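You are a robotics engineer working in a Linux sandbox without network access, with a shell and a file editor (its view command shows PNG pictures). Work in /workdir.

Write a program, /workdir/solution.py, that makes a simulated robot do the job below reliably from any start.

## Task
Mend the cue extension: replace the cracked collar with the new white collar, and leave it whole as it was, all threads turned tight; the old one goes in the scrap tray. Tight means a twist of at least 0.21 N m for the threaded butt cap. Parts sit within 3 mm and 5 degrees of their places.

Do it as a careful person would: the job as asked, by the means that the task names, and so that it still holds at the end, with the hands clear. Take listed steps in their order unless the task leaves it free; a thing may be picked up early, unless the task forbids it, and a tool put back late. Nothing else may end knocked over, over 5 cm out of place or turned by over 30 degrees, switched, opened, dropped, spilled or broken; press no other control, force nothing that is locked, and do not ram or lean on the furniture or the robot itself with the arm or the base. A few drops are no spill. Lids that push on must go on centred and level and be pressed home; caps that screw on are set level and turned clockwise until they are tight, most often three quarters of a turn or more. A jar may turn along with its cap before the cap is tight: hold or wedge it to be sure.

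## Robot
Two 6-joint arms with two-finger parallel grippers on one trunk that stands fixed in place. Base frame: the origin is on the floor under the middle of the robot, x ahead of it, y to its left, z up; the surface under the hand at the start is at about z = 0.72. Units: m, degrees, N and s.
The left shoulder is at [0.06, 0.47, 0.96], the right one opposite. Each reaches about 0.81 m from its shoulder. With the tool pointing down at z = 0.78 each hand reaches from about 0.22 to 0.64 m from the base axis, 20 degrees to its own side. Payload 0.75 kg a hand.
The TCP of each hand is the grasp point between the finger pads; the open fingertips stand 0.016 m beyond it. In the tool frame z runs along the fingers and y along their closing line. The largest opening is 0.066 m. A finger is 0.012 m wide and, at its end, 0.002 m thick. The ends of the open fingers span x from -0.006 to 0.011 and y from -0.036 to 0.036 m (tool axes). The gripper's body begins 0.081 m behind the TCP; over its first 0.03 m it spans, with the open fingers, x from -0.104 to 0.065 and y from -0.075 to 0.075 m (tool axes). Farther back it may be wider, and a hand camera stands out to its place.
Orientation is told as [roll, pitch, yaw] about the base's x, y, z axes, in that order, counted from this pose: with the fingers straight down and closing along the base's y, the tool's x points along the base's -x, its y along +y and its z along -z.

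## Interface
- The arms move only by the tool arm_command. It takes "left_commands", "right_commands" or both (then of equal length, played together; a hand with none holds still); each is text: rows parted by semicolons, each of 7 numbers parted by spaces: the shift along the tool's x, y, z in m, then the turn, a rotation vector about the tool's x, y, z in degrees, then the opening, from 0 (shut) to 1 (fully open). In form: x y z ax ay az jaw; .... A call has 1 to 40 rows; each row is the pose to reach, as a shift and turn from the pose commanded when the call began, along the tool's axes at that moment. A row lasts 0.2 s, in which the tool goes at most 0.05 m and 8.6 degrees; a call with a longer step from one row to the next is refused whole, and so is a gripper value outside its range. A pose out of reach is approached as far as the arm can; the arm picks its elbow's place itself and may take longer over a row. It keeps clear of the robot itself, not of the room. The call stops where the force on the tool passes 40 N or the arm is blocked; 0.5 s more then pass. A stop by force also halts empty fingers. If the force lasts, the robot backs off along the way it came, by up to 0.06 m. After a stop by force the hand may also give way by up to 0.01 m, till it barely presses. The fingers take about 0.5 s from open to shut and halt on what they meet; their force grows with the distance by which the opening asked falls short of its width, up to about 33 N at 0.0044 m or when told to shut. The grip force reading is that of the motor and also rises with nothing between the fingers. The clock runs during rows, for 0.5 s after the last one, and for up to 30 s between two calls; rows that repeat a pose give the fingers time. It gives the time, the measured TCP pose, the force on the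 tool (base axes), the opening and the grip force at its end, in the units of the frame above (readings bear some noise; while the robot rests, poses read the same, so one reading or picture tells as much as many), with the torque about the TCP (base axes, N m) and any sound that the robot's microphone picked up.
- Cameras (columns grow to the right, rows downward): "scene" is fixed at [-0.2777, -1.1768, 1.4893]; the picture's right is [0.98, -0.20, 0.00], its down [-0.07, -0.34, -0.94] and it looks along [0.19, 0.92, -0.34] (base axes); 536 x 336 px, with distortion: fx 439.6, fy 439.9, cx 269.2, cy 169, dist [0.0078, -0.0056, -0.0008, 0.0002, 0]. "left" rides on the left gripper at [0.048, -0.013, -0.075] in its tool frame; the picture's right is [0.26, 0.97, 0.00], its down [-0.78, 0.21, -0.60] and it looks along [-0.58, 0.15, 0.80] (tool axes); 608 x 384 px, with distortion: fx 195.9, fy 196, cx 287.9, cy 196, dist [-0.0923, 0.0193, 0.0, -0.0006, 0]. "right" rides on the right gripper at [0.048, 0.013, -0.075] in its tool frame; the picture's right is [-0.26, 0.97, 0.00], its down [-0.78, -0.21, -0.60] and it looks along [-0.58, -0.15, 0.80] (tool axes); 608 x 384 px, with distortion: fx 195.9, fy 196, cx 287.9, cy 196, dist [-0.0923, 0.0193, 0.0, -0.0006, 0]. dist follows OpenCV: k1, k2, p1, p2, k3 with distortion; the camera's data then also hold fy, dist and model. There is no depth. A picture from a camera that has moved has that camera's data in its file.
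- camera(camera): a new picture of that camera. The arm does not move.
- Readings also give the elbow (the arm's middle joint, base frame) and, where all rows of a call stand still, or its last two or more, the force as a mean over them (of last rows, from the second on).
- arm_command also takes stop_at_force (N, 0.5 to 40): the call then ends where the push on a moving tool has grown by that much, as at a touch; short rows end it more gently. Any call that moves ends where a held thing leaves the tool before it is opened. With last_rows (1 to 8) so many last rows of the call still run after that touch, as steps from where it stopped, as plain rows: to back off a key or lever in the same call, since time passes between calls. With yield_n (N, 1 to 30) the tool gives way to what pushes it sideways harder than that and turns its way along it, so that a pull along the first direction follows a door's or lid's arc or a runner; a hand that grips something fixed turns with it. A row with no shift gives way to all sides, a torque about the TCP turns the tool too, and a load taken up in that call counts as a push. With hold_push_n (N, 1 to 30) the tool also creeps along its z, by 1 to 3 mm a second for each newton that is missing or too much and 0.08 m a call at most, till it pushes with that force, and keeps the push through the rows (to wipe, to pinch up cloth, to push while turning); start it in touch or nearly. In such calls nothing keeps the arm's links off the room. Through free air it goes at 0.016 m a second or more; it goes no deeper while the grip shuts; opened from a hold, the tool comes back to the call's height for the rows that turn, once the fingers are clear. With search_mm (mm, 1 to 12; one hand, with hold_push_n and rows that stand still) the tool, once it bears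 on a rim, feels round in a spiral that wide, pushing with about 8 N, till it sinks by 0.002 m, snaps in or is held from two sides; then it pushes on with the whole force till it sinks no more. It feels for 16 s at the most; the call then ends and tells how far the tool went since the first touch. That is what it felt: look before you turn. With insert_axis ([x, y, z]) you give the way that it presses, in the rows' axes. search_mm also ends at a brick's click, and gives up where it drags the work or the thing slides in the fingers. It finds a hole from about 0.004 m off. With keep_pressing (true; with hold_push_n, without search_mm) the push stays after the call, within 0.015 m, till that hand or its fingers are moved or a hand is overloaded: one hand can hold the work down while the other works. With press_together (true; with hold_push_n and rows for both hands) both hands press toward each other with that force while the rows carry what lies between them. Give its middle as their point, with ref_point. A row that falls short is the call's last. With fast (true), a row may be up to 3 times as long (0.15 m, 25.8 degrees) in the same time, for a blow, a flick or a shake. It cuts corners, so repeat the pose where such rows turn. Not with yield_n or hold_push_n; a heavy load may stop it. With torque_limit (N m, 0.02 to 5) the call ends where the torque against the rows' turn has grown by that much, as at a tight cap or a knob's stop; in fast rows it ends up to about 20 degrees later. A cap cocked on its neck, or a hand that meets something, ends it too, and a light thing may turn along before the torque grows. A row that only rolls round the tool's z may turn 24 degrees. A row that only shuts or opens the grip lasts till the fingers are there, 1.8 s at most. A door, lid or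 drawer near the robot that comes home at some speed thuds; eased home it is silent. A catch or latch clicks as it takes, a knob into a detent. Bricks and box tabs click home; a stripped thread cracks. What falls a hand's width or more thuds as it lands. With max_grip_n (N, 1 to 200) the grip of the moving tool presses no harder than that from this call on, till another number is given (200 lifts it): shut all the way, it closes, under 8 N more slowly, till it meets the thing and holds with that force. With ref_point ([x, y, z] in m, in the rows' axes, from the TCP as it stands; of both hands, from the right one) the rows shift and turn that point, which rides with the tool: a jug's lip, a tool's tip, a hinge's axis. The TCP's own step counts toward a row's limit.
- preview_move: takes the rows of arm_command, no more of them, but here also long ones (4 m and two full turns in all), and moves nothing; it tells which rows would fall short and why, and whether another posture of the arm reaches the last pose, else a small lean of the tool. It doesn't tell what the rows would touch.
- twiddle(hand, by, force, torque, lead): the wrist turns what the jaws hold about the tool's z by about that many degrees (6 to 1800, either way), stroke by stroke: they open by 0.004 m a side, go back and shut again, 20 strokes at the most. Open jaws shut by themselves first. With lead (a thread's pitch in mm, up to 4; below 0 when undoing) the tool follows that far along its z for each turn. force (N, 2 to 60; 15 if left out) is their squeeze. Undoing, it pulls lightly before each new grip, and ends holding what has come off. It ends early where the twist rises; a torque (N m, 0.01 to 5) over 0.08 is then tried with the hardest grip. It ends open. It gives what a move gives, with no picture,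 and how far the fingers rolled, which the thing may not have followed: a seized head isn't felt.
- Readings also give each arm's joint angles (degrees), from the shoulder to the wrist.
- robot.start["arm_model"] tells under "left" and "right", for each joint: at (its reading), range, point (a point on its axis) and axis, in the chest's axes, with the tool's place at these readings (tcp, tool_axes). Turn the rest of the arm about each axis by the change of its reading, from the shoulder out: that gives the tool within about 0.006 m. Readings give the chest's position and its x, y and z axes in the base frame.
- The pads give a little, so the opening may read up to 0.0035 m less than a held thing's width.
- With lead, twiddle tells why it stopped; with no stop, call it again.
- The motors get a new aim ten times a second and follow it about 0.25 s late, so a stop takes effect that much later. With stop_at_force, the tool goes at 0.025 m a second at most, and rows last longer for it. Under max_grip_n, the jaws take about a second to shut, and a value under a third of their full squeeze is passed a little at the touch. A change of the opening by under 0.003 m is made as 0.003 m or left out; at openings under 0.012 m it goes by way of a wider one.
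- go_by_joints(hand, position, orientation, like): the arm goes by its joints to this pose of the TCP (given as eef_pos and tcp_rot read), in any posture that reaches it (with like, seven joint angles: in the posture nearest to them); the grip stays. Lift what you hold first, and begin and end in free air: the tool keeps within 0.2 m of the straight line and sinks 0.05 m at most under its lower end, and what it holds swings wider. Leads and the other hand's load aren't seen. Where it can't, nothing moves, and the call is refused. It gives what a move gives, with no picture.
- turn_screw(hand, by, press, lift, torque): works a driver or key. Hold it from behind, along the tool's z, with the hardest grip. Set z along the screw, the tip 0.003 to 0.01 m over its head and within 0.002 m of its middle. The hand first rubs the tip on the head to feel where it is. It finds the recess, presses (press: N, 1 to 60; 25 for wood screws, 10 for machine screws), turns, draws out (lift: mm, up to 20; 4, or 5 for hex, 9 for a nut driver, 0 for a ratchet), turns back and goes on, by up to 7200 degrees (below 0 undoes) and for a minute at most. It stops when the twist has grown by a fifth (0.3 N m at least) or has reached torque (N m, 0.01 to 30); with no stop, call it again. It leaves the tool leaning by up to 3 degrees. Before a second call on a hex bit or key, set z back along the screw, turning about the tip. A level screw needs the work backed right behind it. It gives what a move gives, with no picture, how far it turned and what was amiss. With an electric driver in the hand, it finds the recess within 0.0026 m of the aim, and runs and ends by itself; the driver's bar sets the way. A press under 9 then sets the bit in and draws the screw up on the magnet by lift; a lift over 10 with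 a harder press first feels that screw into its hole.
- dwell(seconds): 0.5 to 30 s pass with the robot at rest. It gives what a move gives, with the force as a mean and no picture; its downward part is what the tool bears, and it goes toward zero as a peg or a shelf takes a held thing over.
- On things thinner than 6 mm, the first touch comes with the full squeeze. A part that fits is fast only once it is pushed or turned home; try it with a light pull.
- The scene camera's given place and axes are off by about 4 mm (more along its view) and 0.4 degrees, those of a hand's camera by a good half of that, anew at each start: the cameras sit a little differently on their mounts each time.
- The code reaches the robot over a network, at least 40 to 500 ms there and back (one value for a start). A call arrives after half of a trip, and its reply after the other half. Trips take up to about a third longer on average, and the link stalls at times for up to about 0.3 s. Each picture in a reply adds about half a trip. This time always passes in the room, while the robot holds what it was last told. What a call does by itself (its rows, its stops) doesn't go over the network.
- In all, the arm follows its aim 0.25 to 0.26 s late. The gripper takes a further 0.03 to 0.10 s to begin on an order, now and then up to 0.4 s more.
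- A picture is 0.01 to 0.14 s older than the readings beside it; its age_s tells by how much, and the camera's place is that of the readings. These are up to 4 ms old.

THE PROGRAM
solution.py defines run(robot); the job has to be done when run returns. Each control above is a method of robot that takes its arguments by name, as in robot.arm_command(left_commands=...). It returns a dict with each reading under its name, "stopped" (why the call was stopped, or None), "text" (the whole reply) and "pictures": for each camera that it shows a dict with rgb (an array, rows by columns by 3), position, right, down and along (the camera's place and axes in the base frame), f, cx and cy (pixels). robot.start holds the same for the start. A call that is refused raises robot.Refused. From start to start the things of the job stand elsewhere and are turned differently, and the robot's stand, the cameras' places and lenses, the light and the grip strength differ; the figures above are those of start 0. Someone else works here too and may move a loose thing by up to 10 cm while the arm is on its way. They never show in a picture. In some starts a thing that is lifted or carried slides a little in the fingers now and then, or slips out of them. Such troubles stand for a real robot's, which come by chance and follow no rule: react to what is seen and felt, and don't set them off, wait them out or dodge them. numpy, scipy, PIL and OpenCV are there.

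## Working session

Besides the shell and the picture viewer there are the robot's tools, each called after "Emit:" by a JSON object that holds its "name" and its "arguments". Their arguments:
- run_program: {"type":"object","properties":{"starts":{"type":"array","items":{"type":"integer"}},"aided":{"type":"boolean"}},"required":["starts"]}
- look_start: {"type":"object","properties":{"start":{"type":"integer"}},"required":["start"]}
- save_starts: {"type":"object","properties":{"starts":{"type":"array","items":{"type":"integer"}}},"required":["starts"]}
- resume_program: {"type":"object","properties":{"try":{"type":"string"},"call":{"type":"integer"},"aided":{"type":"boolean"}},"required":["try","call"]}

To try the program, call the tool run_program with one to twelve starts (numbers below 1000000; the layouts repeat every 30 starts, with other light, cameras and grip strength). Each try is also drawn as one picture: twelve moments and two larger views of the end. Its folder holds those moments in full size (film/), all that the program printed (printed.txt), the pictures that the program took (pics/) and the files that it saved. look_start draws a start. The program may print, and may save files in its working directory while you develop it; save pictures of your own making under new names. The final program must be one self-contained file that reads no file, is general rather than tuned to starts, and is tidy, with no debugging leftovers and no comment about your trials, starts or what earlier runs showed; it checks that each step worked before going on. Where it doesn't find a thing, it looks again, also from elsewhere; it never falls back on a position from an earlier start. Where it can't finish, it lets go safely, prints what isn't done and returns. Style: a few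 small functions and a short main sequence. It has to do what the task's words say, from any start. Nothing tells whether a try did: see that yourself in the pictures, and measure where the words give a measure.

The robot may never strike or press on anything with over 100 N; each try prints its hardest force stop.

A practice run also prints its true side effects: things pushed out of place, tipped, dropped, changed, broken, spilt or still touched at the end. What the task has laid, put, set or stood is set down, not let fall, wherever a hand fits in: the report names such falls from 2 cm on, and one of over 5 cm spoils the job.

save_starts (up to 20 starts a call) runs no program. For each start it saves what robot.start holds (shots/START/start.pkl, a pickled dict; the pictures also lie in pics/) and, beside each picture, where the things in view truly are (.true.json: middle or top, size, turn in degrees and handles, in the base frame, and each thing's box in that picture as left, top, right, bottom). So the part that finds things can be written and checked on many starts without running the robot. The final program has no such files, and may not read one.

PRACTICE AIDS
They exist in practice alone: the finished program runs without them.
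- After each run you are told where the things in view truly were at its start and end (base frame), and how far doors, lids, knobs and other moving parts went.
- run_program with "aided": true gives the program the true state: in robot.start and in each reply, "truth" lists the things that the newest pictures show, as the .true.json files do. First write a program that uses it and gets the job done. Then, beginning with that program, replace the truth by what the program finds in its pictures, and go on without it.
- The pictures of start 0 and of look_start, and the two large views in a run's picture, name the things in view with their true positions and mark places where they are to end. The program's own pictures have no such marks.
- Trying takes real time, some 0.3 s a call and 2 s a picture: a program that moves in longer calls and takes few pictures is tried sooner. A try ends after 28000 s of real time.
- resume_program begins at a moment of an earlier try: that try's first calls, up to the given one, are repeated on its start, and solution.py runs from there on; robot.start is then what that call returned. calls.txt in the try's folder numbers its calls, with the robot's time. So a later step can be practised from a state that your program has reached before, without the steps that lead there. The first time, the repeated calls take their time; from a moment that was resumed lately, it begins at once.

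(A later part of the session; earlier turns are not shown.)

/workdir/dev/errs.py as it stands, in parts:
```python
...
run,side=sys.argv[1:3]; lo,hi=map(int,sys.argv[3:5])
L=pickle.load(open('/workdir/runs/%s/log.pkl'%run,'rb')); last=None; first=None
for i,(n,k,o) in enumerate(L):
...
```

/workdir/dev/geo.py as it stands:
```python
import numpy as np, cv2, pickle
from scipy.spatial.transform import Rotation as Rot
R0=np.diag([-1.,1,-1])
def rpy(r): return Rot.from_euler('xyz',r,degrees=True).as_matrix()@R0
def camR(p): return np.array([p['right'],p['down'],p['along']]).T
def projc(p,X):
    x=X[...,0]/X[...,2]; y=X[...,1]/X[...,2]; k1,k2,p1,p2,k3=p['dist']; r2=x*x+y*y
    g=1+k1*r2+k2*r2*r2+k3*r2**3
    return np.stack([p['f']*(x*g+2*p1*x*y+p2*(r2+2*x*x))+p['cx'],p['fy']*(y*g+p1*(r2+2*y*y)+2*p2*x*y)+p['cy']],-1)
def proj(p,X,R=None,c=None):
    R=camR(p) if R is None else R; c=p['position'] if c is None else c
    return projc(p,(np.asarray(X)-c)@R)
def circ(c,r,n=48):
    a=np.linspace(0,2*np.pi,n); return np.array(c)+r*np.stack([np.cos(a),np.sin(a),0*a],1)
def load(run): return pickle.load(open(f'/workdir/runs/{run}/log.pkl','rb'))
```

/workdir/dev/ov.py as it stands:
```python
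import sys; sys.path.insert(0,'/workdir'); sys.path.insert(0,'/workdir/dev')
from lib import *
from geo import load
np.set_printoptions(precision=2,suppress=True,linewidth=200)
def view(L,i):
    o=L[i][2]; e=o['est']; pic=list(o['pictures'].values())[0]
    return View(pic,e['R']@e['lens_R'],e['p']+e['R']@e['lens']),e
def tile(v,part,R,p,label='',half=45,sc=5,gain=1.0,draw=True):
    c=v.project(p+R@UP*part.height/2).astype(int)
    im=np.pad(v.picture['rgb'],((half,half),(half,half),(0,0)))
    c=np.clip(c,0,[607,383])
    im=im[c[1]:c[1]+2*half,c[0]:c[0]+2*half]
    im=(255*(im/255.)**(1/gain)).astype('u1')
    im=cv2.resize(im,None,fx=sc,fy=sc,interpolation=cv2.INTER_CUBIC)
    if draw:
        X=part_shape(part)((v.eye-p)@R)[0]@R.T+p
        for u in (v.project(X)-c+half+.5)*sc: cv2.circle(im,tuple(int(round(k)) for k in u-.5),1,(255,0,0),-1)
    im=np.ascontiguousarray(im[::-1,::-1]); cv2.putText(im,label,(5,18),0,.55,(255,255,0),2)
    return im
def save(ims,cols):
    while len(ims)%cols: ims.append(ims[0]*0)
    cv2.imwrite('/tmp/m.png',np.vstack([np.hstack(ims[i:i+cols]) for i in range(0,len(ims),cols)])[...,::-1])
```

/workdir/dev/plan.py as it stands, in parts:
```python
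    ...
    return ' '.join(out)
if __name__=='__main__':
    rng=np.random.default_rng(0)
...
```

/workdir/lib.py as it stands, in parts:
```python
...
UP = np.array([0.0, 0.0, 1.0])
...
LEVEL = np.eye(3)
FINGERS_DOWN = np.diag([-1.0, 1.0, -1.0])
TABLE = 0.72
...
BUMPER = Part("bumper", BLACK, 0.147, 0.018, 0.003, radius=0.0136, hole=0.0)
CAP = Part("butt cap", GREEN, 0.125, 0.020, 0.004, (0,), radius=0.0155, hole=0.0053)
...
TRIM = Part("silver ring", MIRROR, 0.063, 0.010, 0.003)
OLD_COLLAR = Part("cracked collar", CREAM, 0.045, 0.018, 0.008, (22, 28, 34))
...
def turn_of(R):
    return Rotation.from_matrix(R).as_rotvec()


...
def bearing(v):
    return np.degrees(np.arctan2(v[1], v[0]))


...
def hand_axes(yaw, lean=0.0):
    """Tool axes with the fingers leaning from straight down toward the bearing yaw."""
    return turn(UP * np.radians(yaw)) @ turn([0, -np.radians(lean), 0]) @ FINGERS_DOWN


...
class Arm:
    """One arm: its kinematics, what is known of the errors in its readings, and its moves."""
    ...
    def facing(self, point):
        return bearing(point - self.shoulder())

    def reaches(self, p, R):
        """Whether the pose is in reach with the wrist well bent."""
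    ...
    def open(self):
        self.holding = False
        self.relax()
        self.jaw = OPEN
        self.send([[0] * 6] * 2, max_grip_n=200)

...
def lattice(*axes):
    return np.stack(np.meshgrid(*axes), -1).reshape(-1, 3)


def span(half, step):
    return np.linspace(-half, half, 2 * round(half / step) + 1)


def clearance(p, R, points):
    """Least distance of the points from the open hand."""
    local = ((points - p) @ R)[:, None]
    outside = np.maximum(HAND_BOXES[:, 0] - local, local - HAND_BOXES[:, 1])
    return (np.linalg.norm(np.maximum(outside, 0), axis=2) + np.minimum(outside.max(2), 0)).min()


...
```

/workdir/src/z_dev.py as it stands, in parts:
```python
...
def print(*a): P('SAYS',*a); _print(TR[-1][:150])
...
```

```bash
cd /workdir; python3 - <<'E'
import pickle,numpy as np
L=pickle.load(open('runs/013_start53/log.pkl','rb'))
for i in range(54,118):
    n,k,o=L[i]
    if n=='camera': print(i,'cam',np.round(o['est']['p']*1e3,1),np.round(o.get('jump',[0])[0],1)); continue
    print(i,o['t'],len(k['left_commands'].split(';')),o['left_joint angles'],o['left_eef_pos'],o['left_ft_force'],[l[:150] for l in o['text'].split('\n') if 'reach' in l])
L=pickle.load(open('runs/014_start83/log.pkl','rb'))
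for i in list(range(55,78))+list(range(102,111)):
    n,k,o=L[i]
    if n!='camera': print(i,o['t'],len(k['left_commands'].split(';')),k['left_commands'].split(';')[-1],o['left_joint angles'][1:6:2],o['left_eef_pos'][2],o['left_elbow'])
E
```

```text
54 71.1 3 [38.7, 58.5, 0.0, 23.0, -2.3, 99.9, -1.0] [0.5166, 0.1148, 0.9104] [4.1, -3.3, 2.6] []
55 72.7 4 [38.7, 58.9, 0.0, 30.3, -2.3, 93.6, -0.9] [0.5163, 0.1152, 0.8691] [2.2, -1.6, 2.7] []
56 75.3 8 [38.8, 59.6, 0.0, 29.6, -2.5, 94.3, -159.3] [0.5146, 0.1158, 0.8657] [-13.8, 11.0, -1.7] []
57 cam [506.6 132.2 146.9] [-1.3  0.4  1.6]
58 77.0 2 [38.8, 59.9, 0.0, 29.3, -2.5, 93.5, -159.4] [0.5175, 0.1133, 0.8644] [-1.7, 1.0, 2.2] []
59 78.2 2 [39.0, 60.5, 0.0, 28.9, -2.9, 93.8, -159.5] [0.5166, 0.1132, 0.86] [-11.9, 10.1, -0.4] []
60 79.4 2 [39.0, 61.0, 0.0, 26.7, -2.9, 95.0, -159.2] [0.5181, 0.1118, 0.8656] [-10.6, 7.9, -0.8] []
61 80.6 2 [39.0, 60.5, 0.0, 28.9, -2.6, 93.9, -159.1] [0.516, 0.1129, 0.86] [-3.6, 2.0, 0.8] []
62 81.8 2 [38.9, 61.0, 0.0, 27.1, -2.6, 95.0, -159.1] [0.5173, 0.1129, 0.8639] [-12.2, 9.1, -0.9] []
63 83.2 2 [38.9, 60.6, 0.0, 28.0, -2.7, 94.5, -159.0] [0.5172, 0.1132, 0.8637] [10.8, -9.4, 4.9] []
64 87.4 16 [38.9, 60.0, 0.0, 28.9, -2.6, 93.8, 159.6] [0.5171, 0.1134, 0.8645] [4.9, -2.9, 3.4] []
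65 89.0 4 [38.9, 60.4, 0.0, 28.0, -2.7, 94.5, 159.7] [0.5171, 0.1132, 0.8647] [-8.2, 5.2, -8.0] []
66 90.1 2 [38.9, 60.1, 0.0, 28.7, -2.7, 94.0, 159.7] [0.517, 0.1135, 0.8645] [10.2, -9.3, 5.6] []
67 91.6 2 [38.9, 60.0, 0.0, 29.2, -2.7, 93.7, 160.0] [0.517, 0.1137, 0.8631] [9.0, -7.1, 0.2] []
68 95.7 16 [38.9, 60.1, 0.0, 29.5, -2.9, 93.4, -159.5] [0.5171, 0.1145, 0.8608] [-7.3, 5.4, -2.9] []
69 cam [508.2 130.9 140.8] [-1.   0.1 -1.2]
70 97.3 2 [38.9, 60.1, 0.0, 29.5, -2.9, 93.4, -159.6] [0.5171, 0.1144, 0.8611] [-4.5, 3.2, -0.6] []
71 98.5 2 [38.9, 60.0, 0.0, 29.5, -2.6, 93.3, -159.6] [0.517, 0.1134, 0.8611] [-1.5, 1.1, -0.6] []
72 99.7 2 [38.9, 60.5, 0.0, 27.6, -2.3, 94.4, -159.5] [0.5176, 0.1115, 0.8662] [-10.5, 6.8, -2.8] []
73 100.9 2 [38.8, 60.2, 0.0, 28.8, -2.7, 93.9, -159.4] [0.5182, 0.1145, 0.8631] [-8.3, 7.9, -1.7] []
74 102.1 2 [38.8, 60.6, 0.0, 27.4, -2.5, 94.5, -159.4] [0.5188, 0.1126, 0.8667] [-9.3, 9.2, -1.9] []
75 103.3 2 [38.8, 60.1, 0.0, 29.0, -2.5, 93.6, -159.4] [0.518, 0.1133, 0.8635] [6.7, -5.7, 1.3] []
76 105.2 2 [38.8, 60.1, 0.0, 28.9, -2.4, 93.7, -159.4] [0.5179, 0.113, 0.8635] [-0.2, 0.9, -0.1] []
77 109.3 16 [38.9, 60.0, 0.0, 29.0, -2.6, 93.6, 159.5] [0.5174, 0.1126, 0.8646] [-12.3, 10.6, 0.5] []
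78 110.9 4 [38.9, 60.6, 0.0, 27.8, -2.6, 94.5, 159.8] [0.5174, 0.1125, 0.8648] [-11.5, 8.7, -13.9] []
79 112.2 2 [38.9, 60.2, 0.0, 28.6, -2.6, 93.9, 160.0] [0.5171, 0.1128, 0.8645] [11.5, -8.5, 1.0] []
80 113.6 2 [38.9, 60.0, 0.0, 29.2, -2.6, 93.5, 160.4] [0.5175, 0.1131, 0.8631] [12.5, -10.5, 0.4] []
81 117.9 17 [38.9, 60.6, 0.0, 27.1, -2.5, 94.9, -159.8] [0.5177, 0.1121, 0.868] [-6.0, 5.8, -2.1] []
82 cam [508.5 128.9 148.1] [-0.2  0.3 -0. ]
83 119.6 2 [38.9, 60.8, 0.0, 26.5, -2.5, 95.4, -159.9] [0.5181, 0.112, 0.8694] [-9.2, 7.2, -2.4] []
84 120.8 2 [38.9, 60.4, 0.0, 27.5, -2.5, 94.6, -160.3] [0.5181, 0.1121, 0.8681] [7.1, -5.6, 1.7] []
85 122.0 2 [38.9, 60.4, 0.0, 27.6, -2.9, 94.5, -159.9] [0.5189, 0.113, 0.8679] [0.9, -0.2, 0.9] []
86 123.2 2 [38.9, 60.3, 0.0, 28.0, -2.6, 94.3, -160.0] [0.5178, 0.1126, 0.8667] [5.3, -3.9, 2.5] []
87 124.4 2 [38.9, 60.0, 0.0, 29.2, -2.6, 93.6, -159.9] [0.5169, 0.1132, 0.8632] [6.4, -3.8, 2.5] []
88 125.5 2 [38.9, 60.3, 0.0, 28.0, -2.4, 94.0, -160.5] [0.5184, 0.1112, 0.8667] [8.1, -6.0, 1.8] []
89 126.7 2 [38.9, 60.2, 0.0, 28.5, -2.4, 94.2, -160.3] [0.5167, 0.1126, 0.865] [4.3, -4.2, 2.7] []
90 127.9 2 [38.9, 60.4, 0.0, 27.8, -2.9, 94.2, -159.9] [0.5193, 0.1128, 0.8664] [0.2, 0.0, 1.5] []
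91 129.3 2 [38.9, 60.1, 0.0, 28.3, -2.8, 93.8, -160.0] [0.519, 0.1126, 0.8662] [11.9, -11.0, 6.0] []
92 133.6 16 [38.9, 59.6, 0.0, 29.2, -2.6, 93.3, 159.6] [0.518, 0.1118, 0.8673] [10.5, -9.9, 7.8] []
93 135.2 4 [38.9, 60.0, 0.0, 28.3, -2.6, 93.8, 159.6] [0.5181, 0.1116, 0.8677] [-11.1, 8.2, -2.9] []
94 136.3 2 [38.9, 59.8, 0.0, 28.9, -2.6, 93.5, 159.7] [0.518, 0.1118, 0.8675] [5.1, -4.1, 5.7] []
95 137.7 2 [38.9, 60.4, 0.0, 28.3, -2.6, 94.0, 159.8] [0.5174, 0.1121, 0.8641] [-12.8, 10.2, -0.4] []
96 141.8 16 [38.9, 60.6, 0.0, 28.5, -2.7, 93.9, -159.3] [0.5176, 0.1129, 0.861] [-6.2, 5.3, 0.1] []
97 cam [508.6 129.9 141.1] [0.3 0.2 0.1]
98 143.4 2 [38.9, 61.2, 0.0, 26.1, -2.7, 95.6, -159.4] [0.5182, 0.1126, 0.8671] [-5.5, 4.6, -2.4] []
99 144.8 2 [38.9, 61.5, 0.0, 25.3, -2.7, 96.1, -159.4] [0.5188, 0.1124, 0.8681] [-11.5, 10.0, -0.3] []
100 148.9 16 [38.8, 60.9, 0.0, 26.2, -2.5, 95.6, 159.4] [0.5182, 0.1122, 0.8696] [-5.9, 5.9, 0.4] []
101 150.6 4 [38.8, 61.0, 0.0, 26.2, -2.5, 95.6, 159.7] [0.5181, 0.1124, 0.8693] [-8.6, 7.2, -0.1] []
102 151.8 2 [38.8, 60.8, 0.0, 26.5, -2.5, 95.4, 160.0] [0.5182, 0.1124, 0.8693] [-11.8, 9.7, 3.2] []
103 153.2 2 [38.8, 61.5, 0.0, 26.1, -2.6, 95.6, 160.0] [0.5177, 0.1129, 0.8641] [-12.0, 9.7, 0.4] []
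104 157.1 16 [38.8, 61.7, 0.0, 25.7, -2.4, 95.8, -159.7] [0.5176, 0.1122, 0.8643] [-12.8, 10.1, -0.7] []
105 cam [508.  129.2 144.3] [-0.6 -0.1 -0.1]
106 158.8 2 [38.8, 61.4, 0.0, 26.3, -2.4, 95.5, -159.8] [0.5174, 0.1123, 0.8647] [15.6, -12.5, -0.6] []
107 160.1 2 [38.8, 61.5, 0.0, 26.1, -2.9, 95.7, -159.9] [0.5185, 0.114, 0.8647] [9.3, -6.6, -2.9] []
108 161.4 2 [38.8, 61.2, 0.0, 26.2, -2.6, 95.6, -159.5] [0.5181, 0.113, 0.8661] [14.4, -11.8, -3.1] []
109 162.6 2 [38.8, 61.2, 0.0, 26.0, -2.3, 95.7, -159.9] [0.5179, 0.1121, 0.8679] [7.8, -6.0, -3.4] []
110 164.0 2 [38.7, 60.8, 0.0, 26.4, -2.4, 95.4, -159.9] [0.5187, 0.1125, 0.8696] [2.8, -2.1, 0.2] []
111 168.0 16 [38.8, 61.0, 0.0, 25.4, -2.4, 96.1, 159.5] [0.5187, 0.1113, 0.8732] [4.4, -3.5, -2.6] []
112 169.6 4 [38.8, 62.3, 0.0, 21.7, -2.4, 98.7, 159.8] [0.5187, 0.1113, 0.8788] [-5.1, 4.2, -2.1] []
113 171.5 6 [38.8, 58.4, 0.0, 22.3, -2.4, 100.0, 160.7] [0.5175, 0.1127, 0.9152] [12.5, -10.0, -1.1] []
114 174.1 9 [38.8, 58.0, 0.0, 21.8, -2.4, 100.2, 0.2] [0.5186, 0.1121, 0.9217] [11.0, -8.4, 0.3] []
115 cam [508.9 129.3 202.2] 0
116 176.6 6 [32.3, 26.4, 0.0, 80.4, -2.8, 76.4, -0.7] [0.456, 0.2305, 0.9167] [2.9, -2.1, -4.3] []
117 cam [450.6 248.1 197. ] 0
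55 63.8 2 -0.003223 -0.003016 -0.004199 0.127971 -0.344337 0.214871 0.800000 [61.8, 25.1, 96.1] 0.8667 [0.2879, 0.2859, 1.0501]
56 65.4 2 0.000000 0.000000 0.000000 0.000000 0.000000 0.000000 0.000000 [61.6, 25.3, 96.1] 0.8668 [0.2879, 0.287, 1.05]
57 69.2 16 0.000000 0.000000 0.000000 0.000000 0.000000 -319.685220 0.000000 [62.1, 24.2, 96.8] 0.8684 [0.2881, 0.287, 1.0479]
58 70.5 4 0.000219 -0.000386 -0.013597 0.074068 0.458224 -0.120542 0.000000 [63.9, 20.6, 99.0] 0.8685 [0.29, 0.2851, 1.0389]
59 71.5 2 -0.000006 0.000539 0.011755 -0.332079 -0.899957 -0.075450 0.000000 [63.4, 21.5, 98.4] 0.8685 [0.2899, 0.2849, 1.041]
60 72.6 2 0.000000 0.000000 0.000000 0.000000 0.000000 0.000000 0.800000 [63.3, 21.7, 98.5] 0.8685 [0.29, 0.285, 1.0419]
61 76.3 16 0.000000 0.000000 0.000000 0.000000 0.000000 319.792880 0.800000 [64.3, 20.2, 99.3] 0.8662 [0.2909, 0.2849, 1.036]
63 77.6 2 0.003806 0.001413 -0.004282 -0.463130 1.207859 -0.295824 0.800000 [65.7, 16.4, 100.6] 0.8715 [0.292, 0.284, 1.0291]
64 78.6 2 0.000725 0.000647 -0.001193 -0.166026 0.300080 -0.135725 0.800000 [65.3, 14.9, 101.3] 0.8824 [0.2921, 0.2841, 1.0311]
65 79.5 2 -0.001542 0.000149 0.009947 0.074660 -0.401382 -0.111063 0.800000 [63.1, 23.8, 96.3] 0.8595 [0.2901, 0.2861, 1.043]
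66 80.5 2 0.003611 -0.000029 -0.016020 -0.389478 1.653042 -0.121164 0.800000 [64.1, 18.6, 98.6] 0.8754 [0.291, 0.2848, 1.0371]
67 81.4 2 -0.004232 -0.000045 0.005732 0.278349 -1.367879 0.154174 0.800000 [62.7, 22.8, 97.4] 0.869 [0.289, 0.2859, 1.045]
68 82.4 2 0.005314 0.001143 -0.006614 -0.431164 1.769756 0.070145 0.800000 [62.5, 22.0, 96.4] 0.8747 [0.289, 0.2861, 1.0461]
69 83.3 2 -0.005291 -0.000680 0.005135 0.370151 -1.623782 0.136472 0.800000 [62.4, 21.7, 97.5] 0.8771 [0.289, 0.2861, 1.0461]
70 84.3 2 -0.001256 0.000655 0.016985 0.440181 -1.113997 0.197338 0.800000 [62.9, 22.5, 96.9] 0.8682 [0.29, 0.2861, 1.0441]
71 85.6 4 -0.001002 -0.003167 -0.067153 -1.643432 4.337968 -0.123003 0.800000 [58.9, 21.2, 99.7] 0.9163 [0.2839, 0.29, 1.0638]
72 87.8 8 0.000000 0.000000 0.000000 0.000000 0.000000 -159.526329 0.800000 [58.0, 21.4, 99.3] 0.924 [0.283, 0.2909, 1.0679]
73 88.9 3 -0.000259 0.000694 -0.000574 -0.284446 -7.189572 0.914917 0.800000 [45.3, 45.6, 81.2] 0.9263 [0.2589, 0.31, 1.1291]
75 90.6 3 -0.007799 -0.002102 0.011446 0.183891 5.305071 0.079702 0.800000 [59.7, 18.8, 98.6] 0.9202 [0.2851, 0.2889, 1.06]
76 91.8 3 0.001802 -0.002293 0.035990 0.010503 2.326470 -0.254587 0.800000 [61.8, 20.6, 96.1] 0.8891 [0.2881, 0.2859, 1.049]
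77 93.9 8 0.000000 0.000000 0.000000 0.000000 0.000000 159.600679 0.800000 [62.5, 19.8, 96.3] 0.8864 [0.2881, 0.2851, 1.0462]
102 124.1 3 -0.000483 -0.002084 -0.044800 -1.017093 2.655202 0.140306 0.800000 [59.4, 23.0, 98.9] 0.9016 [0.2849, 0.29, 1.061]
103 125.1 2 0.002087 -0.000298 -0.010682 -0.206124 1.212994 -0.078799 0.800000 [59.4, 21.2, 99.5] 0.9105 [0.2849, 0.29, 1.061]
104 127.4 8 0.000000 0.000000 0.000000 0.000000 0.000000 -159.740252 0.800000 [59.4, 19.3, 100.7] 0.9205 [0.2849, 0.29, 1.061]
105 128.6 3 0.004099 -0.000564 -0.001264 -0.021865 -6.757449 1.191073 0.800000 [44.1, 47.9, 80.0] 0.9264 [0.2561, 0.313, 1.134]
107 130.1 2 -0.002939 0.000646 -0.012298 -0.020488 -0.397514 -0.096772 0.800000 [44.2, 45.7, 82.2] 0.9366 [0.2571, 0.313, 1.1338]
108 131.0 2 -0.015704 -0.002150 0.018767 0.049008 3.175338 -0.027923 0.800000 [58.7, 21.2, 95.7] 0.9182 [0.284, 0.2901, 1.0649]
109 132.2 3 -0.001904 -0.000990 0.024030 -0.049883 0.583494 -0.261152 0.800000 [59.7, 21.4, 93.4] 0.9075 [0.2849, 0.2893, 1.0601]
110 134.3 8 0.000000 0.000000 0.000000 0.000000 0.000000 159.228153 0.800000 [61.0, 21.4, 93.7] 0.8938 [0.2871, 0.2871, 1.053]
```

```bash
cd /workdir; cat > dev/exp5.py <<'E'
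import pickle,re
def run(robot):
    rng=np.random.default_rng(1); out=[]
    for side in ('left','right'):
        arm=Arm(robot,side); s=arm.sign
        st=robot.start
        p0=np.array(st[side+'_eef_pos'])-TABLE*UP; R0=Rotation.from_euler('xyz',st[side+'_tcp_rot'],degrees=True).as_matrix()@FINGERS_DOWN
        n=0
        while n<(170 if side=='left' else 60):
            p=np.array([rng.uniform(.17,.33),s*rng.uniform(-.12,.4),0.0]); lean=rng.choice([0,10,16,22,28]); aside=rng.choice([0,0,rng.uniform(-105,105)])
            R=hand_axes(arm.facing(p)+aside,lean)
            if not arm.reaches(p,R) or not arm.reaches(p+.04*UP,R): continue
            n+=1
            zs=np.r_[.24,np.arange(.2,-.001,-.01)]
            rows=';'.join(' '.join('%.5f'%v for v in [*(R0.T@(p+z*UP-p0)),*np.degrees(turn_of(R0.T@R)),0.8]) for z in zs)
            try: r=robot.preview_move(**{side+'_commands':rows}); t=r['text']
            except robot.Refused as e: t='REF '+str(e)
            out.append((side,p,R,lean,aside,zs,t))
    pickle.dump(out,open('prev.pkl','wb'))
    for o in out[:4]: print(o[1],o[3],o[4],o[6][:900])
E
cat lib.py dev/exp5.py > solution.py
```

```text
(no output)
```

Emit:
{"name": "run_program", "arguments": {"starts": [50], "aided": true}}

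```text
start 50: the program ran to its end; ended at 79 s after 230 calls; force stops 0; side effects: none; picture: runs/015_start50/film.png
truly, at the start (base frame, m): white collar middle [0.33, 0.18, 0.729], turned 67.0 degrees; silver trim ring middle [0.415, -0.04, 0.788], turned -90.0 degrees; red wooden sleeve middle [0.415, -0.04, 0.807], turned -90.0 degrees; brass balance weight middle [0.415, -0.04, 0.828], turned -90.0 degrees; blue inlay ring middle [0.415, -0.04, 0.84], turned -90.0 degrees; threaded butt cap middle [0.415, -0.04, 0.855], turned -90.0 degrees; push-on bumper middle [0.415, -0.04, 0.876], turned -90.0 degrees; cracked collar middle [0.415, -0.04, 0.774], turned -90.0 degrees; scrap tray top [0.455, -0.2, 0.724], turned -90.0 degrees; orange scrap tray middle [0.455, -0.2, 0.732], turned -90.0 degrees; red tape gun middle [0.364, 0.365, 0.749], turned 0.0 degrees; cue extension leaflet middle [0.692, 0.068, 0.853], turned -109.0 degrees
truly, at the end (base frame, m): white collar middle [0.33, 0.18, 0.729], turned 67.0 degrees; silver trim ring middle [0.415, -0.04, 0.788], turned -90.0 degrees; red wooden sleeve middle [0.415, -0.04, 0.807], turned -90.0 degrees; brass balance weight middle [0.415, -0.04, 0.828], turned -90.0 degrees; blue inlay ring middle [0.415, -0.04, 0.84], turned -90.0 degrees; threaded butt cap middle [0.415, -0.04, 0.855], turned -90.0 degrees; push-on bumper middle [0.415, -0.04, 0.876], turned -90.0 degrees; cracked collar middle [0.415, -0.04, 0.774], turned -90.0 degrees; scrap tray top [0.455, -0.2, 0.724], turned -90.0 degrees; orange scrap tray middle [0.455, -0.2, 0.732], turned -90.0 degrees; red tape gun middle [0.364, 0.365, 0.749], turned 0.0 degrees; cue extension leaflet middle [0.692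, 0.068, 0.853], turned -109.0 degrees
[0.21989303 0.10012975 0.        ] 10 -19.06818136247614 left hand would fall short: row 12, 13, 14, 15, 16, 17, 18, 19, 20, 21, 22 (row 12: the arm would meet the robot's body; short by 0.004 m and 0.0 degrees; no clear posture reaches the last pose from here; it does with the tool turned by [-2.0, 29.0, -6.0] degrees about the base axes)
[ 0.25793499 -0.10566926  0.        ] 28 8.01009577604843 left hand would fall short: row 1, 18, 19, 20, 21, 22 (row 1: the arm would meet the other arm; short by 0.035 m and 11.0 degrees; no clear posture reaches the last pose from here; it does with the tool turned by [-6.0, 12.0, -7.0] degrees about the base axes)
[0.22275707 0.28998293 0.        ] 0 0.0 left hand would fall short: row 14, 15, 16, 17, 18, 19, 20, 21, 22 (row 14: the arm would meet the robot's body; short by 0.012 m and 0.0 degrees; no clear posture reaches the last pose from here; it does with the tool turned by [1.0, 15.0, 0.0] degrees about the base axes)
[0.29005835 0.02581255 0.        ] 16 0.0 every row is in reach
```

```bash
cd /workdir; cat > dev/body.py <<'E'
import sys; sys.path.insert(0,'/workdir')
import pickle,re
from lib import *
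np.set_printoptions(precision=0,suppress=True,linewidth=200)
D=pickle.load(open('/workdir/runs/015_start50/prev.pkl','rb')); rows=[]
for side,p,R,lean,aside,zs,t in D:
    m=re.search(r'short: row ([\d, ]+)',t); bad=[int(k) for k in m.group(1).replace(',',' ').split()] if m else []
    low=len(zs)
    while low in bad: low-=1
    z=zs[max(low-1,0)] if low<len(zs) else -0.01
    why=re.search(r'\(row \d+: ([^;]*)',t)
    rows.append((side,p,R,lean,aside,z,why.group(1) if why else ''))
if __name__=='__main__':
    import collections; print(collections.Counter((r[6],r[5]>-.005) for r in rows))
    for r in sorted(rows,key=lambda r:r[1][0]):
        if r[5]>-.005 and r[1][0]>.225 or r[5]<0 and r[1][0]<.245: print(r[0][0],r[1][:2]*1e3,r[3],round(r[4]),'yaw %.0f'%(bearing(r[2][:,1])-90),'lowest %.0f'%(r[5]*1e3),r[6][-12:])
E
python3 dev/body.py
```

```text
Counter({('', False): 105, ("the arm would meet the robot's body", np.True_): 88, ('the arm would meet the other arm', np.True_): 20, ('the arm would meet the other arm', False): 13, ('the arm is stretched', np.True_): 2, ('the arm is stretched', False): 1, ("the arm would meet the robot's body", False): 1})
l [204. -48.] 22 -104 yaw -179 lowest -10 he other arm
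l [225.   6.] 16 -89 yaw -159 lowest -10 
r [ 225. -229.] 0 0 yaw 55 lowest 90 robot's body
r [225.  59.] 0 0 yaw 73 lowest 90 robot's body
r [ 226. -270.] 28 -101 yaw -51 lowest 110 robot's body
l [227.  -9.] 10 0 yaw -71 lowest 90 robot's body
l [227. 371.] 22 101 yaw 70 lowest 110 robot's body
l [227. -75.] 10 0 yaw -73 lowest 90 he other arm
l [228.  -4.] 16 0 yaw -70 lowest 90 robot's body
l [228. 149.] 22 60 yaw -2 lowest 70 robot's body
l [229. -90.] 0 0 yaw -73 lowest 240 he other arm
l [ 229. -112.] 22 0 yaw -74 lowest 90 he other arm
l [229. -52.] 10 0 yaw -72 lowest 90 robot's body
l [229. 249.] 16 -73 yaw -126 lowest 60 robot's body
l [229. 104.] 10 39 yaw -26 lowest 70 robot's body
l [230.  45.] 0 -67 yaw -136 lowest 70 robot's body
l [230.  99.] 16 0 yaw -65 lowest 90 robot's body
l [231. 142.] 10 -56 yaw -119 lowest 70 robot's body
l [ 233. -117.] 22 0 yaw -74 lowest 90 he other arm
l [233. -10.] 0 0 yaw -70 lowest 80 robot's body
l [234.  63.] 16 -69 yaw -136 lowest -10 
r [ 234. -308.] 0 0 yaw 43 lowest 70 robot's body
l [236. 237.] 0 0 yaw -53 lowest 70 robot's body
l [ 236. -102.] 28 0 yaw -73 lowest 90 robot's body
l [237.  72.] 16 95 yaw 29 lowest 70 robot's body
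r [238. 110.] 16 0 yaw 73 lowest 80 robot's body
l [239. 236.] 0 0 yaw -53 lowest 40 robot's body
r [239.  -1.] 10 0 yaw 69 lowest 80 robot's body
l [239.  25.] 0 0 yaw -68 lowest 60 robot's body
l [240. -27.] 0 0 yaw -70 lowest 60 he other arm
r [240. -35.] 0 0 yaw 68 lowest 60 robot's body
r [ 241. -191.] 10 -42 yaw 15 lowest 50 robot's body
l [241. -63.] 28 0 yaw -71 lowest 80 robot's body
l [242.  71.] 0 0 yaw -66 lowest 40 robot's body
l [244. 340.] 0 0 yaw -35 lowest -10 
l [244. 123.] 22 -56 yaw -118 lowest -10 
l [245. -72.] 22 0 yaw -71 lowest 70 robot's body
l [245. 397.] 16 -93 yaw -115 lowest -10 
r [245.  74.] 16 0 yaw 71 lowest 40 robot's body
r [ 247. -307.] 16 -87 yaw -46 lowest 50 robot's body
l [248. 113.] 0 0 yaw -62 lowest 30 robot's body
l [248. -92.] 28 51 yaw -21 lowest 70 he other arm
r [ 248. -245.] 28 -82 yaw -32 lowest 70 robot's body
l [249. 152.] 10 0 yaw -59 lowest 40 robot's body
l [252.  38.] 10 0 yaw -66 lowest 40 robot's body
l [253. -53.] 16 0 yaw -70 lowest 40 robot's body
r [253.  35.] 28 -104 yaw -35 lowest 50 robot's body
l [255. -88.] 22 0 yaw -71 lowest 50 he other arm
l [ 258. -106.] 28 8 yaw -63 lowest 50 he other arm
r [258.  23.] 16 0 yaw 68 lowest 30 robot's body
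l [302. -88.] 10 0 yaw -67 lowest 240 he other arm
l [310. -50.] 0 37 yaw -28 lowest 240 he other arm
l [ 315. -108.] 16 0 yaw -66 lowest 240 he other arm
r [320.  40.] 16 -39 yaw 24 lowest 240 he other arm
r [323.  81.] 16 0 yaw 64 lowest 240 he other arm
r [325.  65.] 22 -62 yaw 2 lowest 240 he other arm
r [326.  -3.] 0 0 yaw 60 lowest 240 he other arm
```

```bash
cd /workdir; python3 - <<'E'
import sys; sys.path.insert(0,'dev')
from body import *
rows=[r for r in rows if 'other' not in r[6] and 'stretch' not in r[6]]
best=[]
for X0 in np.arange(.15,.2,.005):
  for Z0 in np.arange(.12,.25,.01):
    err=[]
    for side,p,R,lean,aside,z,why in rows:
        pts=lattice(X0,p[1]+span(.16,.02),[Z0-.06,Z0-.04,Z0-.02,Z0])
        if z<0: err.append((0,clearance(p,R,pts)))
        else: err.append((1,clearance(p+(z-.01)*UP,R,pts)))
    e=np.array(err); hit=e[e[:,0]==1,1]; free=e[e[:,0]==0,1]
    best.append((np.mean(free<hit.max()),X0,Z0,hit.max(),np.percentile(hit,[10,50,90])*1e3,free.min()))
for b in sorted(best,key=lambda b:b[0])[:12]: print(b)
E
```

```text
(np.float64(0.12264150943396226), np.float64(0.16), np.float64(0.14), np.float64(0.006952415213998333), array([-13.,  -4.,   2.]), np.float64(-0.008607532503348003))
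(np.float64(0.1320754716981132), np.float64(0.15), np.float64(0.14), np.float64(0.015416290825338366), array([-10.,  -1.,   9.]), np.float64(-0.0032800001062073952))
(np.float64(0.1320754716981132), np.float64(0.15), np.float64(0.15000000000000002), np.float64(0.015420481331123951), array([-14.,  -6.,   8.]), np.float64(-0.0032800001062073952))
(np.float64(0.1320754716981132), np.float64(0.15), np.float64(0.17000000000000004), np.float64(0.015416290825338366), array([-22., -10.,   8.]), np.float64(-0.005313354167039604))
(np.float64(0.1320754716981132), np.float64(0.155), np.float64(0.14), np.float64(0.010841701466253515), array([-12.,  -3.,   5.]), np.float64(-0.007063647628945083))
(np.float64(0.1320754716981132), np.float64(0.155), np.float64(0.15000000000000002), np.float64(0.010691617307695796), array([-16.,  -7.,   4.]), np.float64(-0.005057826518267885))
(np.float64(0.1320754716981132), np.float64(0.155), np.float64(0.17000000000000004), np.float64(0.01064912510400029), array([-23., -13.,   3.]), np.float64(-0.007928272710693289))
(np.float64(0.1320754716981132), np.float64(0.16), np.float64(0.15000000000000002), np.float64(0.006256653110880194), array([-15.,  -8.,  -0.]), np.float64(-0.008799497252639746))
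(np.float64(0.1320754716981132), np.float64(0.16), np.float64(0.17000000000000004), np.float64(0.006256653110880194), array([-22., -15.,  -1.]), np.float64(-0.010543191254346974))
(np.float64(0.14150943396226415), np.float64(0.15), np.float64(0.16000000000000003), np.float64(0.015416290825338366), array([-19., -10.,   8.]), np.float64(-0.0032800001062073952))
(np.float64(0.14150943396226415), np.float64(0.15), np.float64(0.18000000000000005), np.float64(0.015416290825338366), array([-20., -11.,   8.]), np.float64(-0.007607115993521707))
(np.float64(0.14150943396226415), np.float64(0.155), np.float64(0.16000000000000003), np.float64(0.01064912510400029), array([-21., -13.,   4.]), np.float64(-0.007063647628945083))
```

```bash
cd /workdir; cat > dev/show.py <<'E'
import sys; sys.path.insert(0,'/workdir/dev')
from ov import *
import pickle
cols=int(sys.argv[1]); ims=[]; C={}
for a in sys.argv[2:]:
    if 'start' in a: run=a; L=pickle.load(open('/workdir/runs/%s/log.pkl'%run,'rb')); continue
    im=list(L[int(a)][2]['pictures'].values())[0]['rgb']
    im=np.ascontiguousarray(im[::-1,::-1]); cv2.putText(im,run[-3:]+' #'+a,(5,18),0,.6,(255,255,0),2); ims.append(im)
save(ims,cols)
E
python3 dev/show.py 3 014_start50 274 276 294 218 220 222 014_start34 332 334 338 014_start83 281 283 285
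```

```text
(no output)
```

View /tmp/m.png

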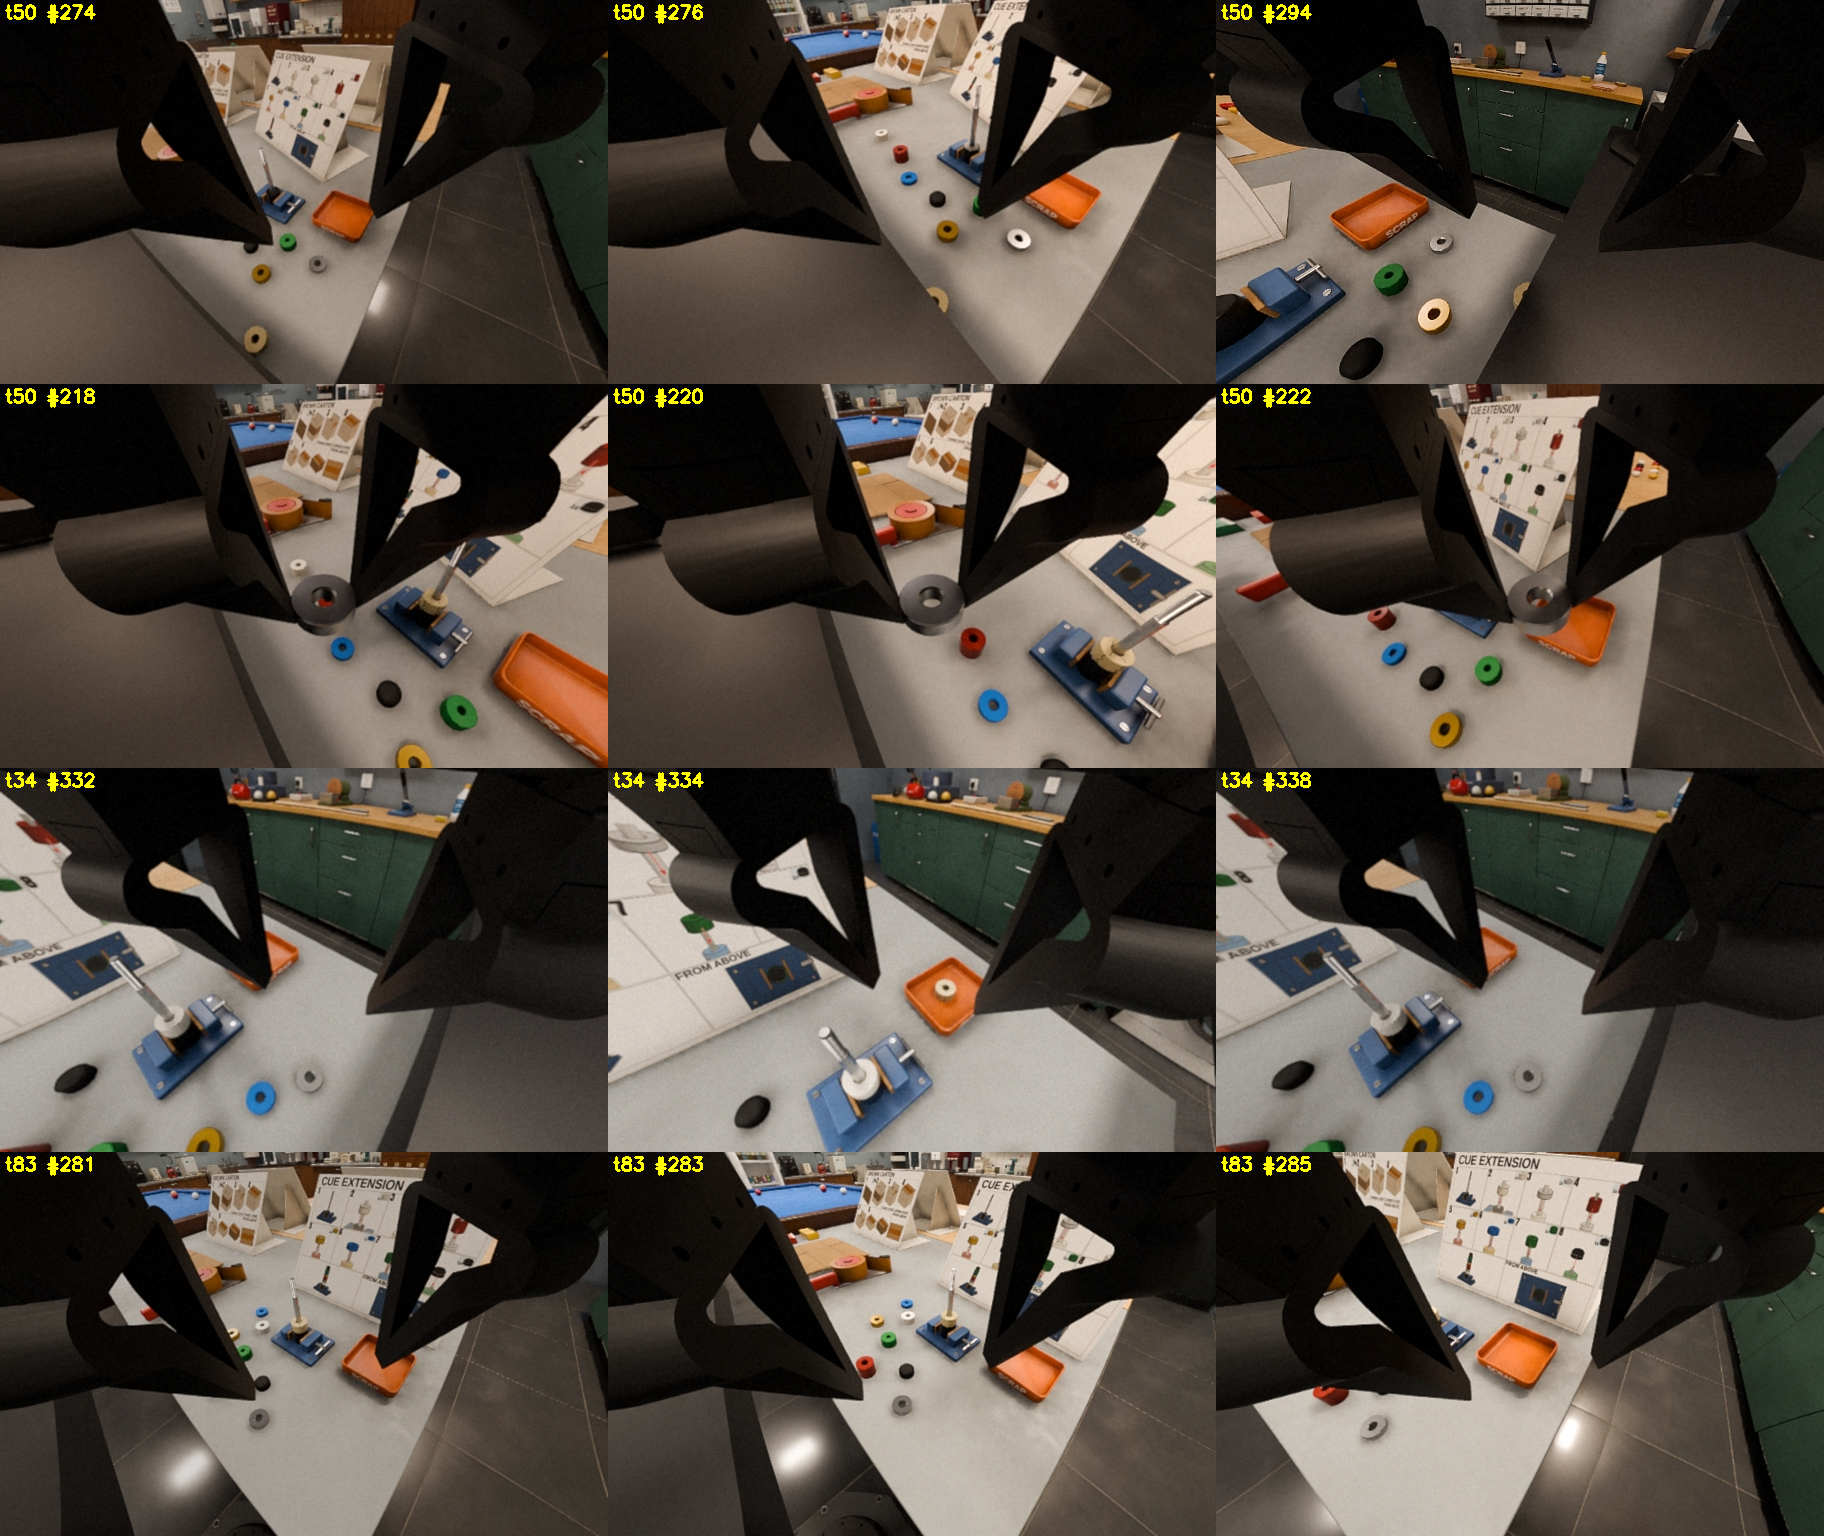

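```bash
cd /workdir; python3 - <<'E'
import sys; sys.path.insert(0,'/workdir/dev')
from ov import *
import pickle,re
ims=[]
def add(run,i,part,p,half=45,sc=4,R=LEVEL,gain=1.):
    L=C.setdefault(run,None) or pickle.load(open('/workdir/runs/%s/log.pkl'%run,'rb')); C[run]=L
    v,e=view(L,i); ims.append(tile(v,part,R,np.array(p)/1e3,'%s #%d'%(run[-2:],i),half,sc,gain))
C={}
add('014_start89',577,BUMPER,[336.28,-195.61,6.46],60,3,gain=2)
add('014_start89',579,BUMPER,[334.99,-197.41,7.23],60,3,gain=2)
add('014_start89',583,BUMPER,[341.64,-190.01,30.71],60,3,gain=2)
add('014_start89',586,BUMPER,[465.46,-182.94,170.02],60,3,gain=2)
add('014_start89',496,CAP,[465.4,-183.5,130],45,4)
add('014_start83',361,OLD_COLLAR,[556,-25,4],45,4)
add('014_start83',366,OLD_COLLAR,[556,-25,4],45,4)
add('014_start83',427,TRIM,[473.21,76.2,0],45,4)
save(ims,4)
E
sed -n '/^#57[0-9] /,/^#617/p' runs/014_start89/trace.txt | cut -c1-150; sed -n '/^#35[0-9] /,/^#38[0-9]/p' runs/014_start83/trace.txt | cut -c1-150
```

```text
#572  spot [ 465.44 -183.08  123.  ] 0.95 0.82  TRUE [ 477. -180.  125.] t0
#572 PUT_ON bumper
#574  spot [ 340.88 -192.28   -0.  ] 1.00 1.00  TRUE [ 353. -184.    0.] t0
#577  measure [ 336.28 -195.61    6.46] 1.00 0.50  TRUE [ 353. -184.    0.] t0
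#579  measure [ 334.99 -197.41    7.23] 0.99 0.47  TRUE [ 353. -184.    0.] t0
#580   settle x1 [ 0.29  0.12 -0.02]
#581   shut 0.0261
#581  grasped [ 4.57  0.   18.89] q [ 43.  29. 116.   2.  26.  -3.]
#583  hold [-3.76 -0.41 28.42] lean -6.3 0.88 at [ 341.64 -190.01   30.71]  TRUE [ 352. -183.   31.] t1
#583 slide_on right lean -6.3
#586  hold [-4.05 -0.18 30.39] lean -6.3 0.88 at [ 465.46 -182.94  170.02]  TRUE [ 477. -179.  173.] t19
#590   settle x4 [-0.12  0.33 -1.34]
#591  hold [-3.54 -0.07 29.55] lean -6.3 0.95 at [ 465.26 -183.45  163.6 ]  TRUE [ 478. -180.  165.] t19
#595   settle x4 [-0.   -0.04 -0.25]
#596   press z 179.0 [0.37 0.69 1.19] F 6.1
#597   press z 176.7 [-0.41 -0.37  0.94] F 4.0
#599 PUT_ON bumper
#602  spot [ 464.74 -183.78  147.  ] 1.00 0.90  TRUE [ 477. -181.  149.] t0
#602 press_home right lean -6.3
#605   shut 0.0
#607   settle x2 [ 0.23  0.38 -0.59]
#609   bear [ 469.17 -181.92  186.87] [1.1, 0.3, 4.2]
#609   press z 186.9 [ 0.65 -0.37  0.87] F 4.2
#610   bear [ 469.15 -182.32  183.43] [-4.2, -3.6, 7.8]
#611   bear [ 469.56 -182.66  183.03] [-1.1, 0.8, 16.5]
#612   HEARD snap
#612   bear [ 468.98 -181.99  182.39] [9.6, 7.5, 12.8]
#615 PUT_ON bumper
#617  spot [ 464.74 -183.78  145.  ] 1.00 0.85  TRUE [ 477. -180.  147.] t0
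#351   press z 33.3 [0.26 1.16 1.73] F 6.5
#352   press z 33.4 [1.06 1.65 5.79] F 9.1
#354 SCRAP cracked collar
#355   FAR z 181.5 [-2.02 -0.68 -9.86] F -3.4
#358  spot [426.69 288.51   0.  ] 0.98 0.64  TRUE [554. -46.   4.] t0
#361  spot None 0.62 0.39  TRUE [554. -46.   4.] t0
#363   FAR z 258.3 [  0.32  -0.81 -11.66] F -2.8
#364  spot [554.28 -20.32   0.  ] 0.99 0.86  TRUE [554. -46.   4.] t0
#366  spot None 0.92 0.41  TRUE [554. -46.   4.] t0
#368   FAR z 261.0 [ 0.12  0.56 -9.02] F -2.7
#369  spot [547.2  -26.85   0.  ] 1.00 0.96  TRUE [554. -46.   4.] t0
#371   FAR z 181.7 [ -0.9   -4.42 -13.33] F -0.5
#372  spot [549.75 -22.95  -0.  ] 0.95 0.96  TRUE [554. -46.   4.] t0
#375  tray [552. -24.   0.] 0.0
#375 PUT_ON white collar
#377   FAR z 183.0 [ -0.99   2.05 -12.04] F 1.1
#378  spot [492.37 232.92  -0.  ] 1.00 0.79  TRUE [490. 213.   0.] t0
#382  measure [492.46 232.69  -0.67] 1.00 0.89  TRUE [490. 213.   0.] t0
```

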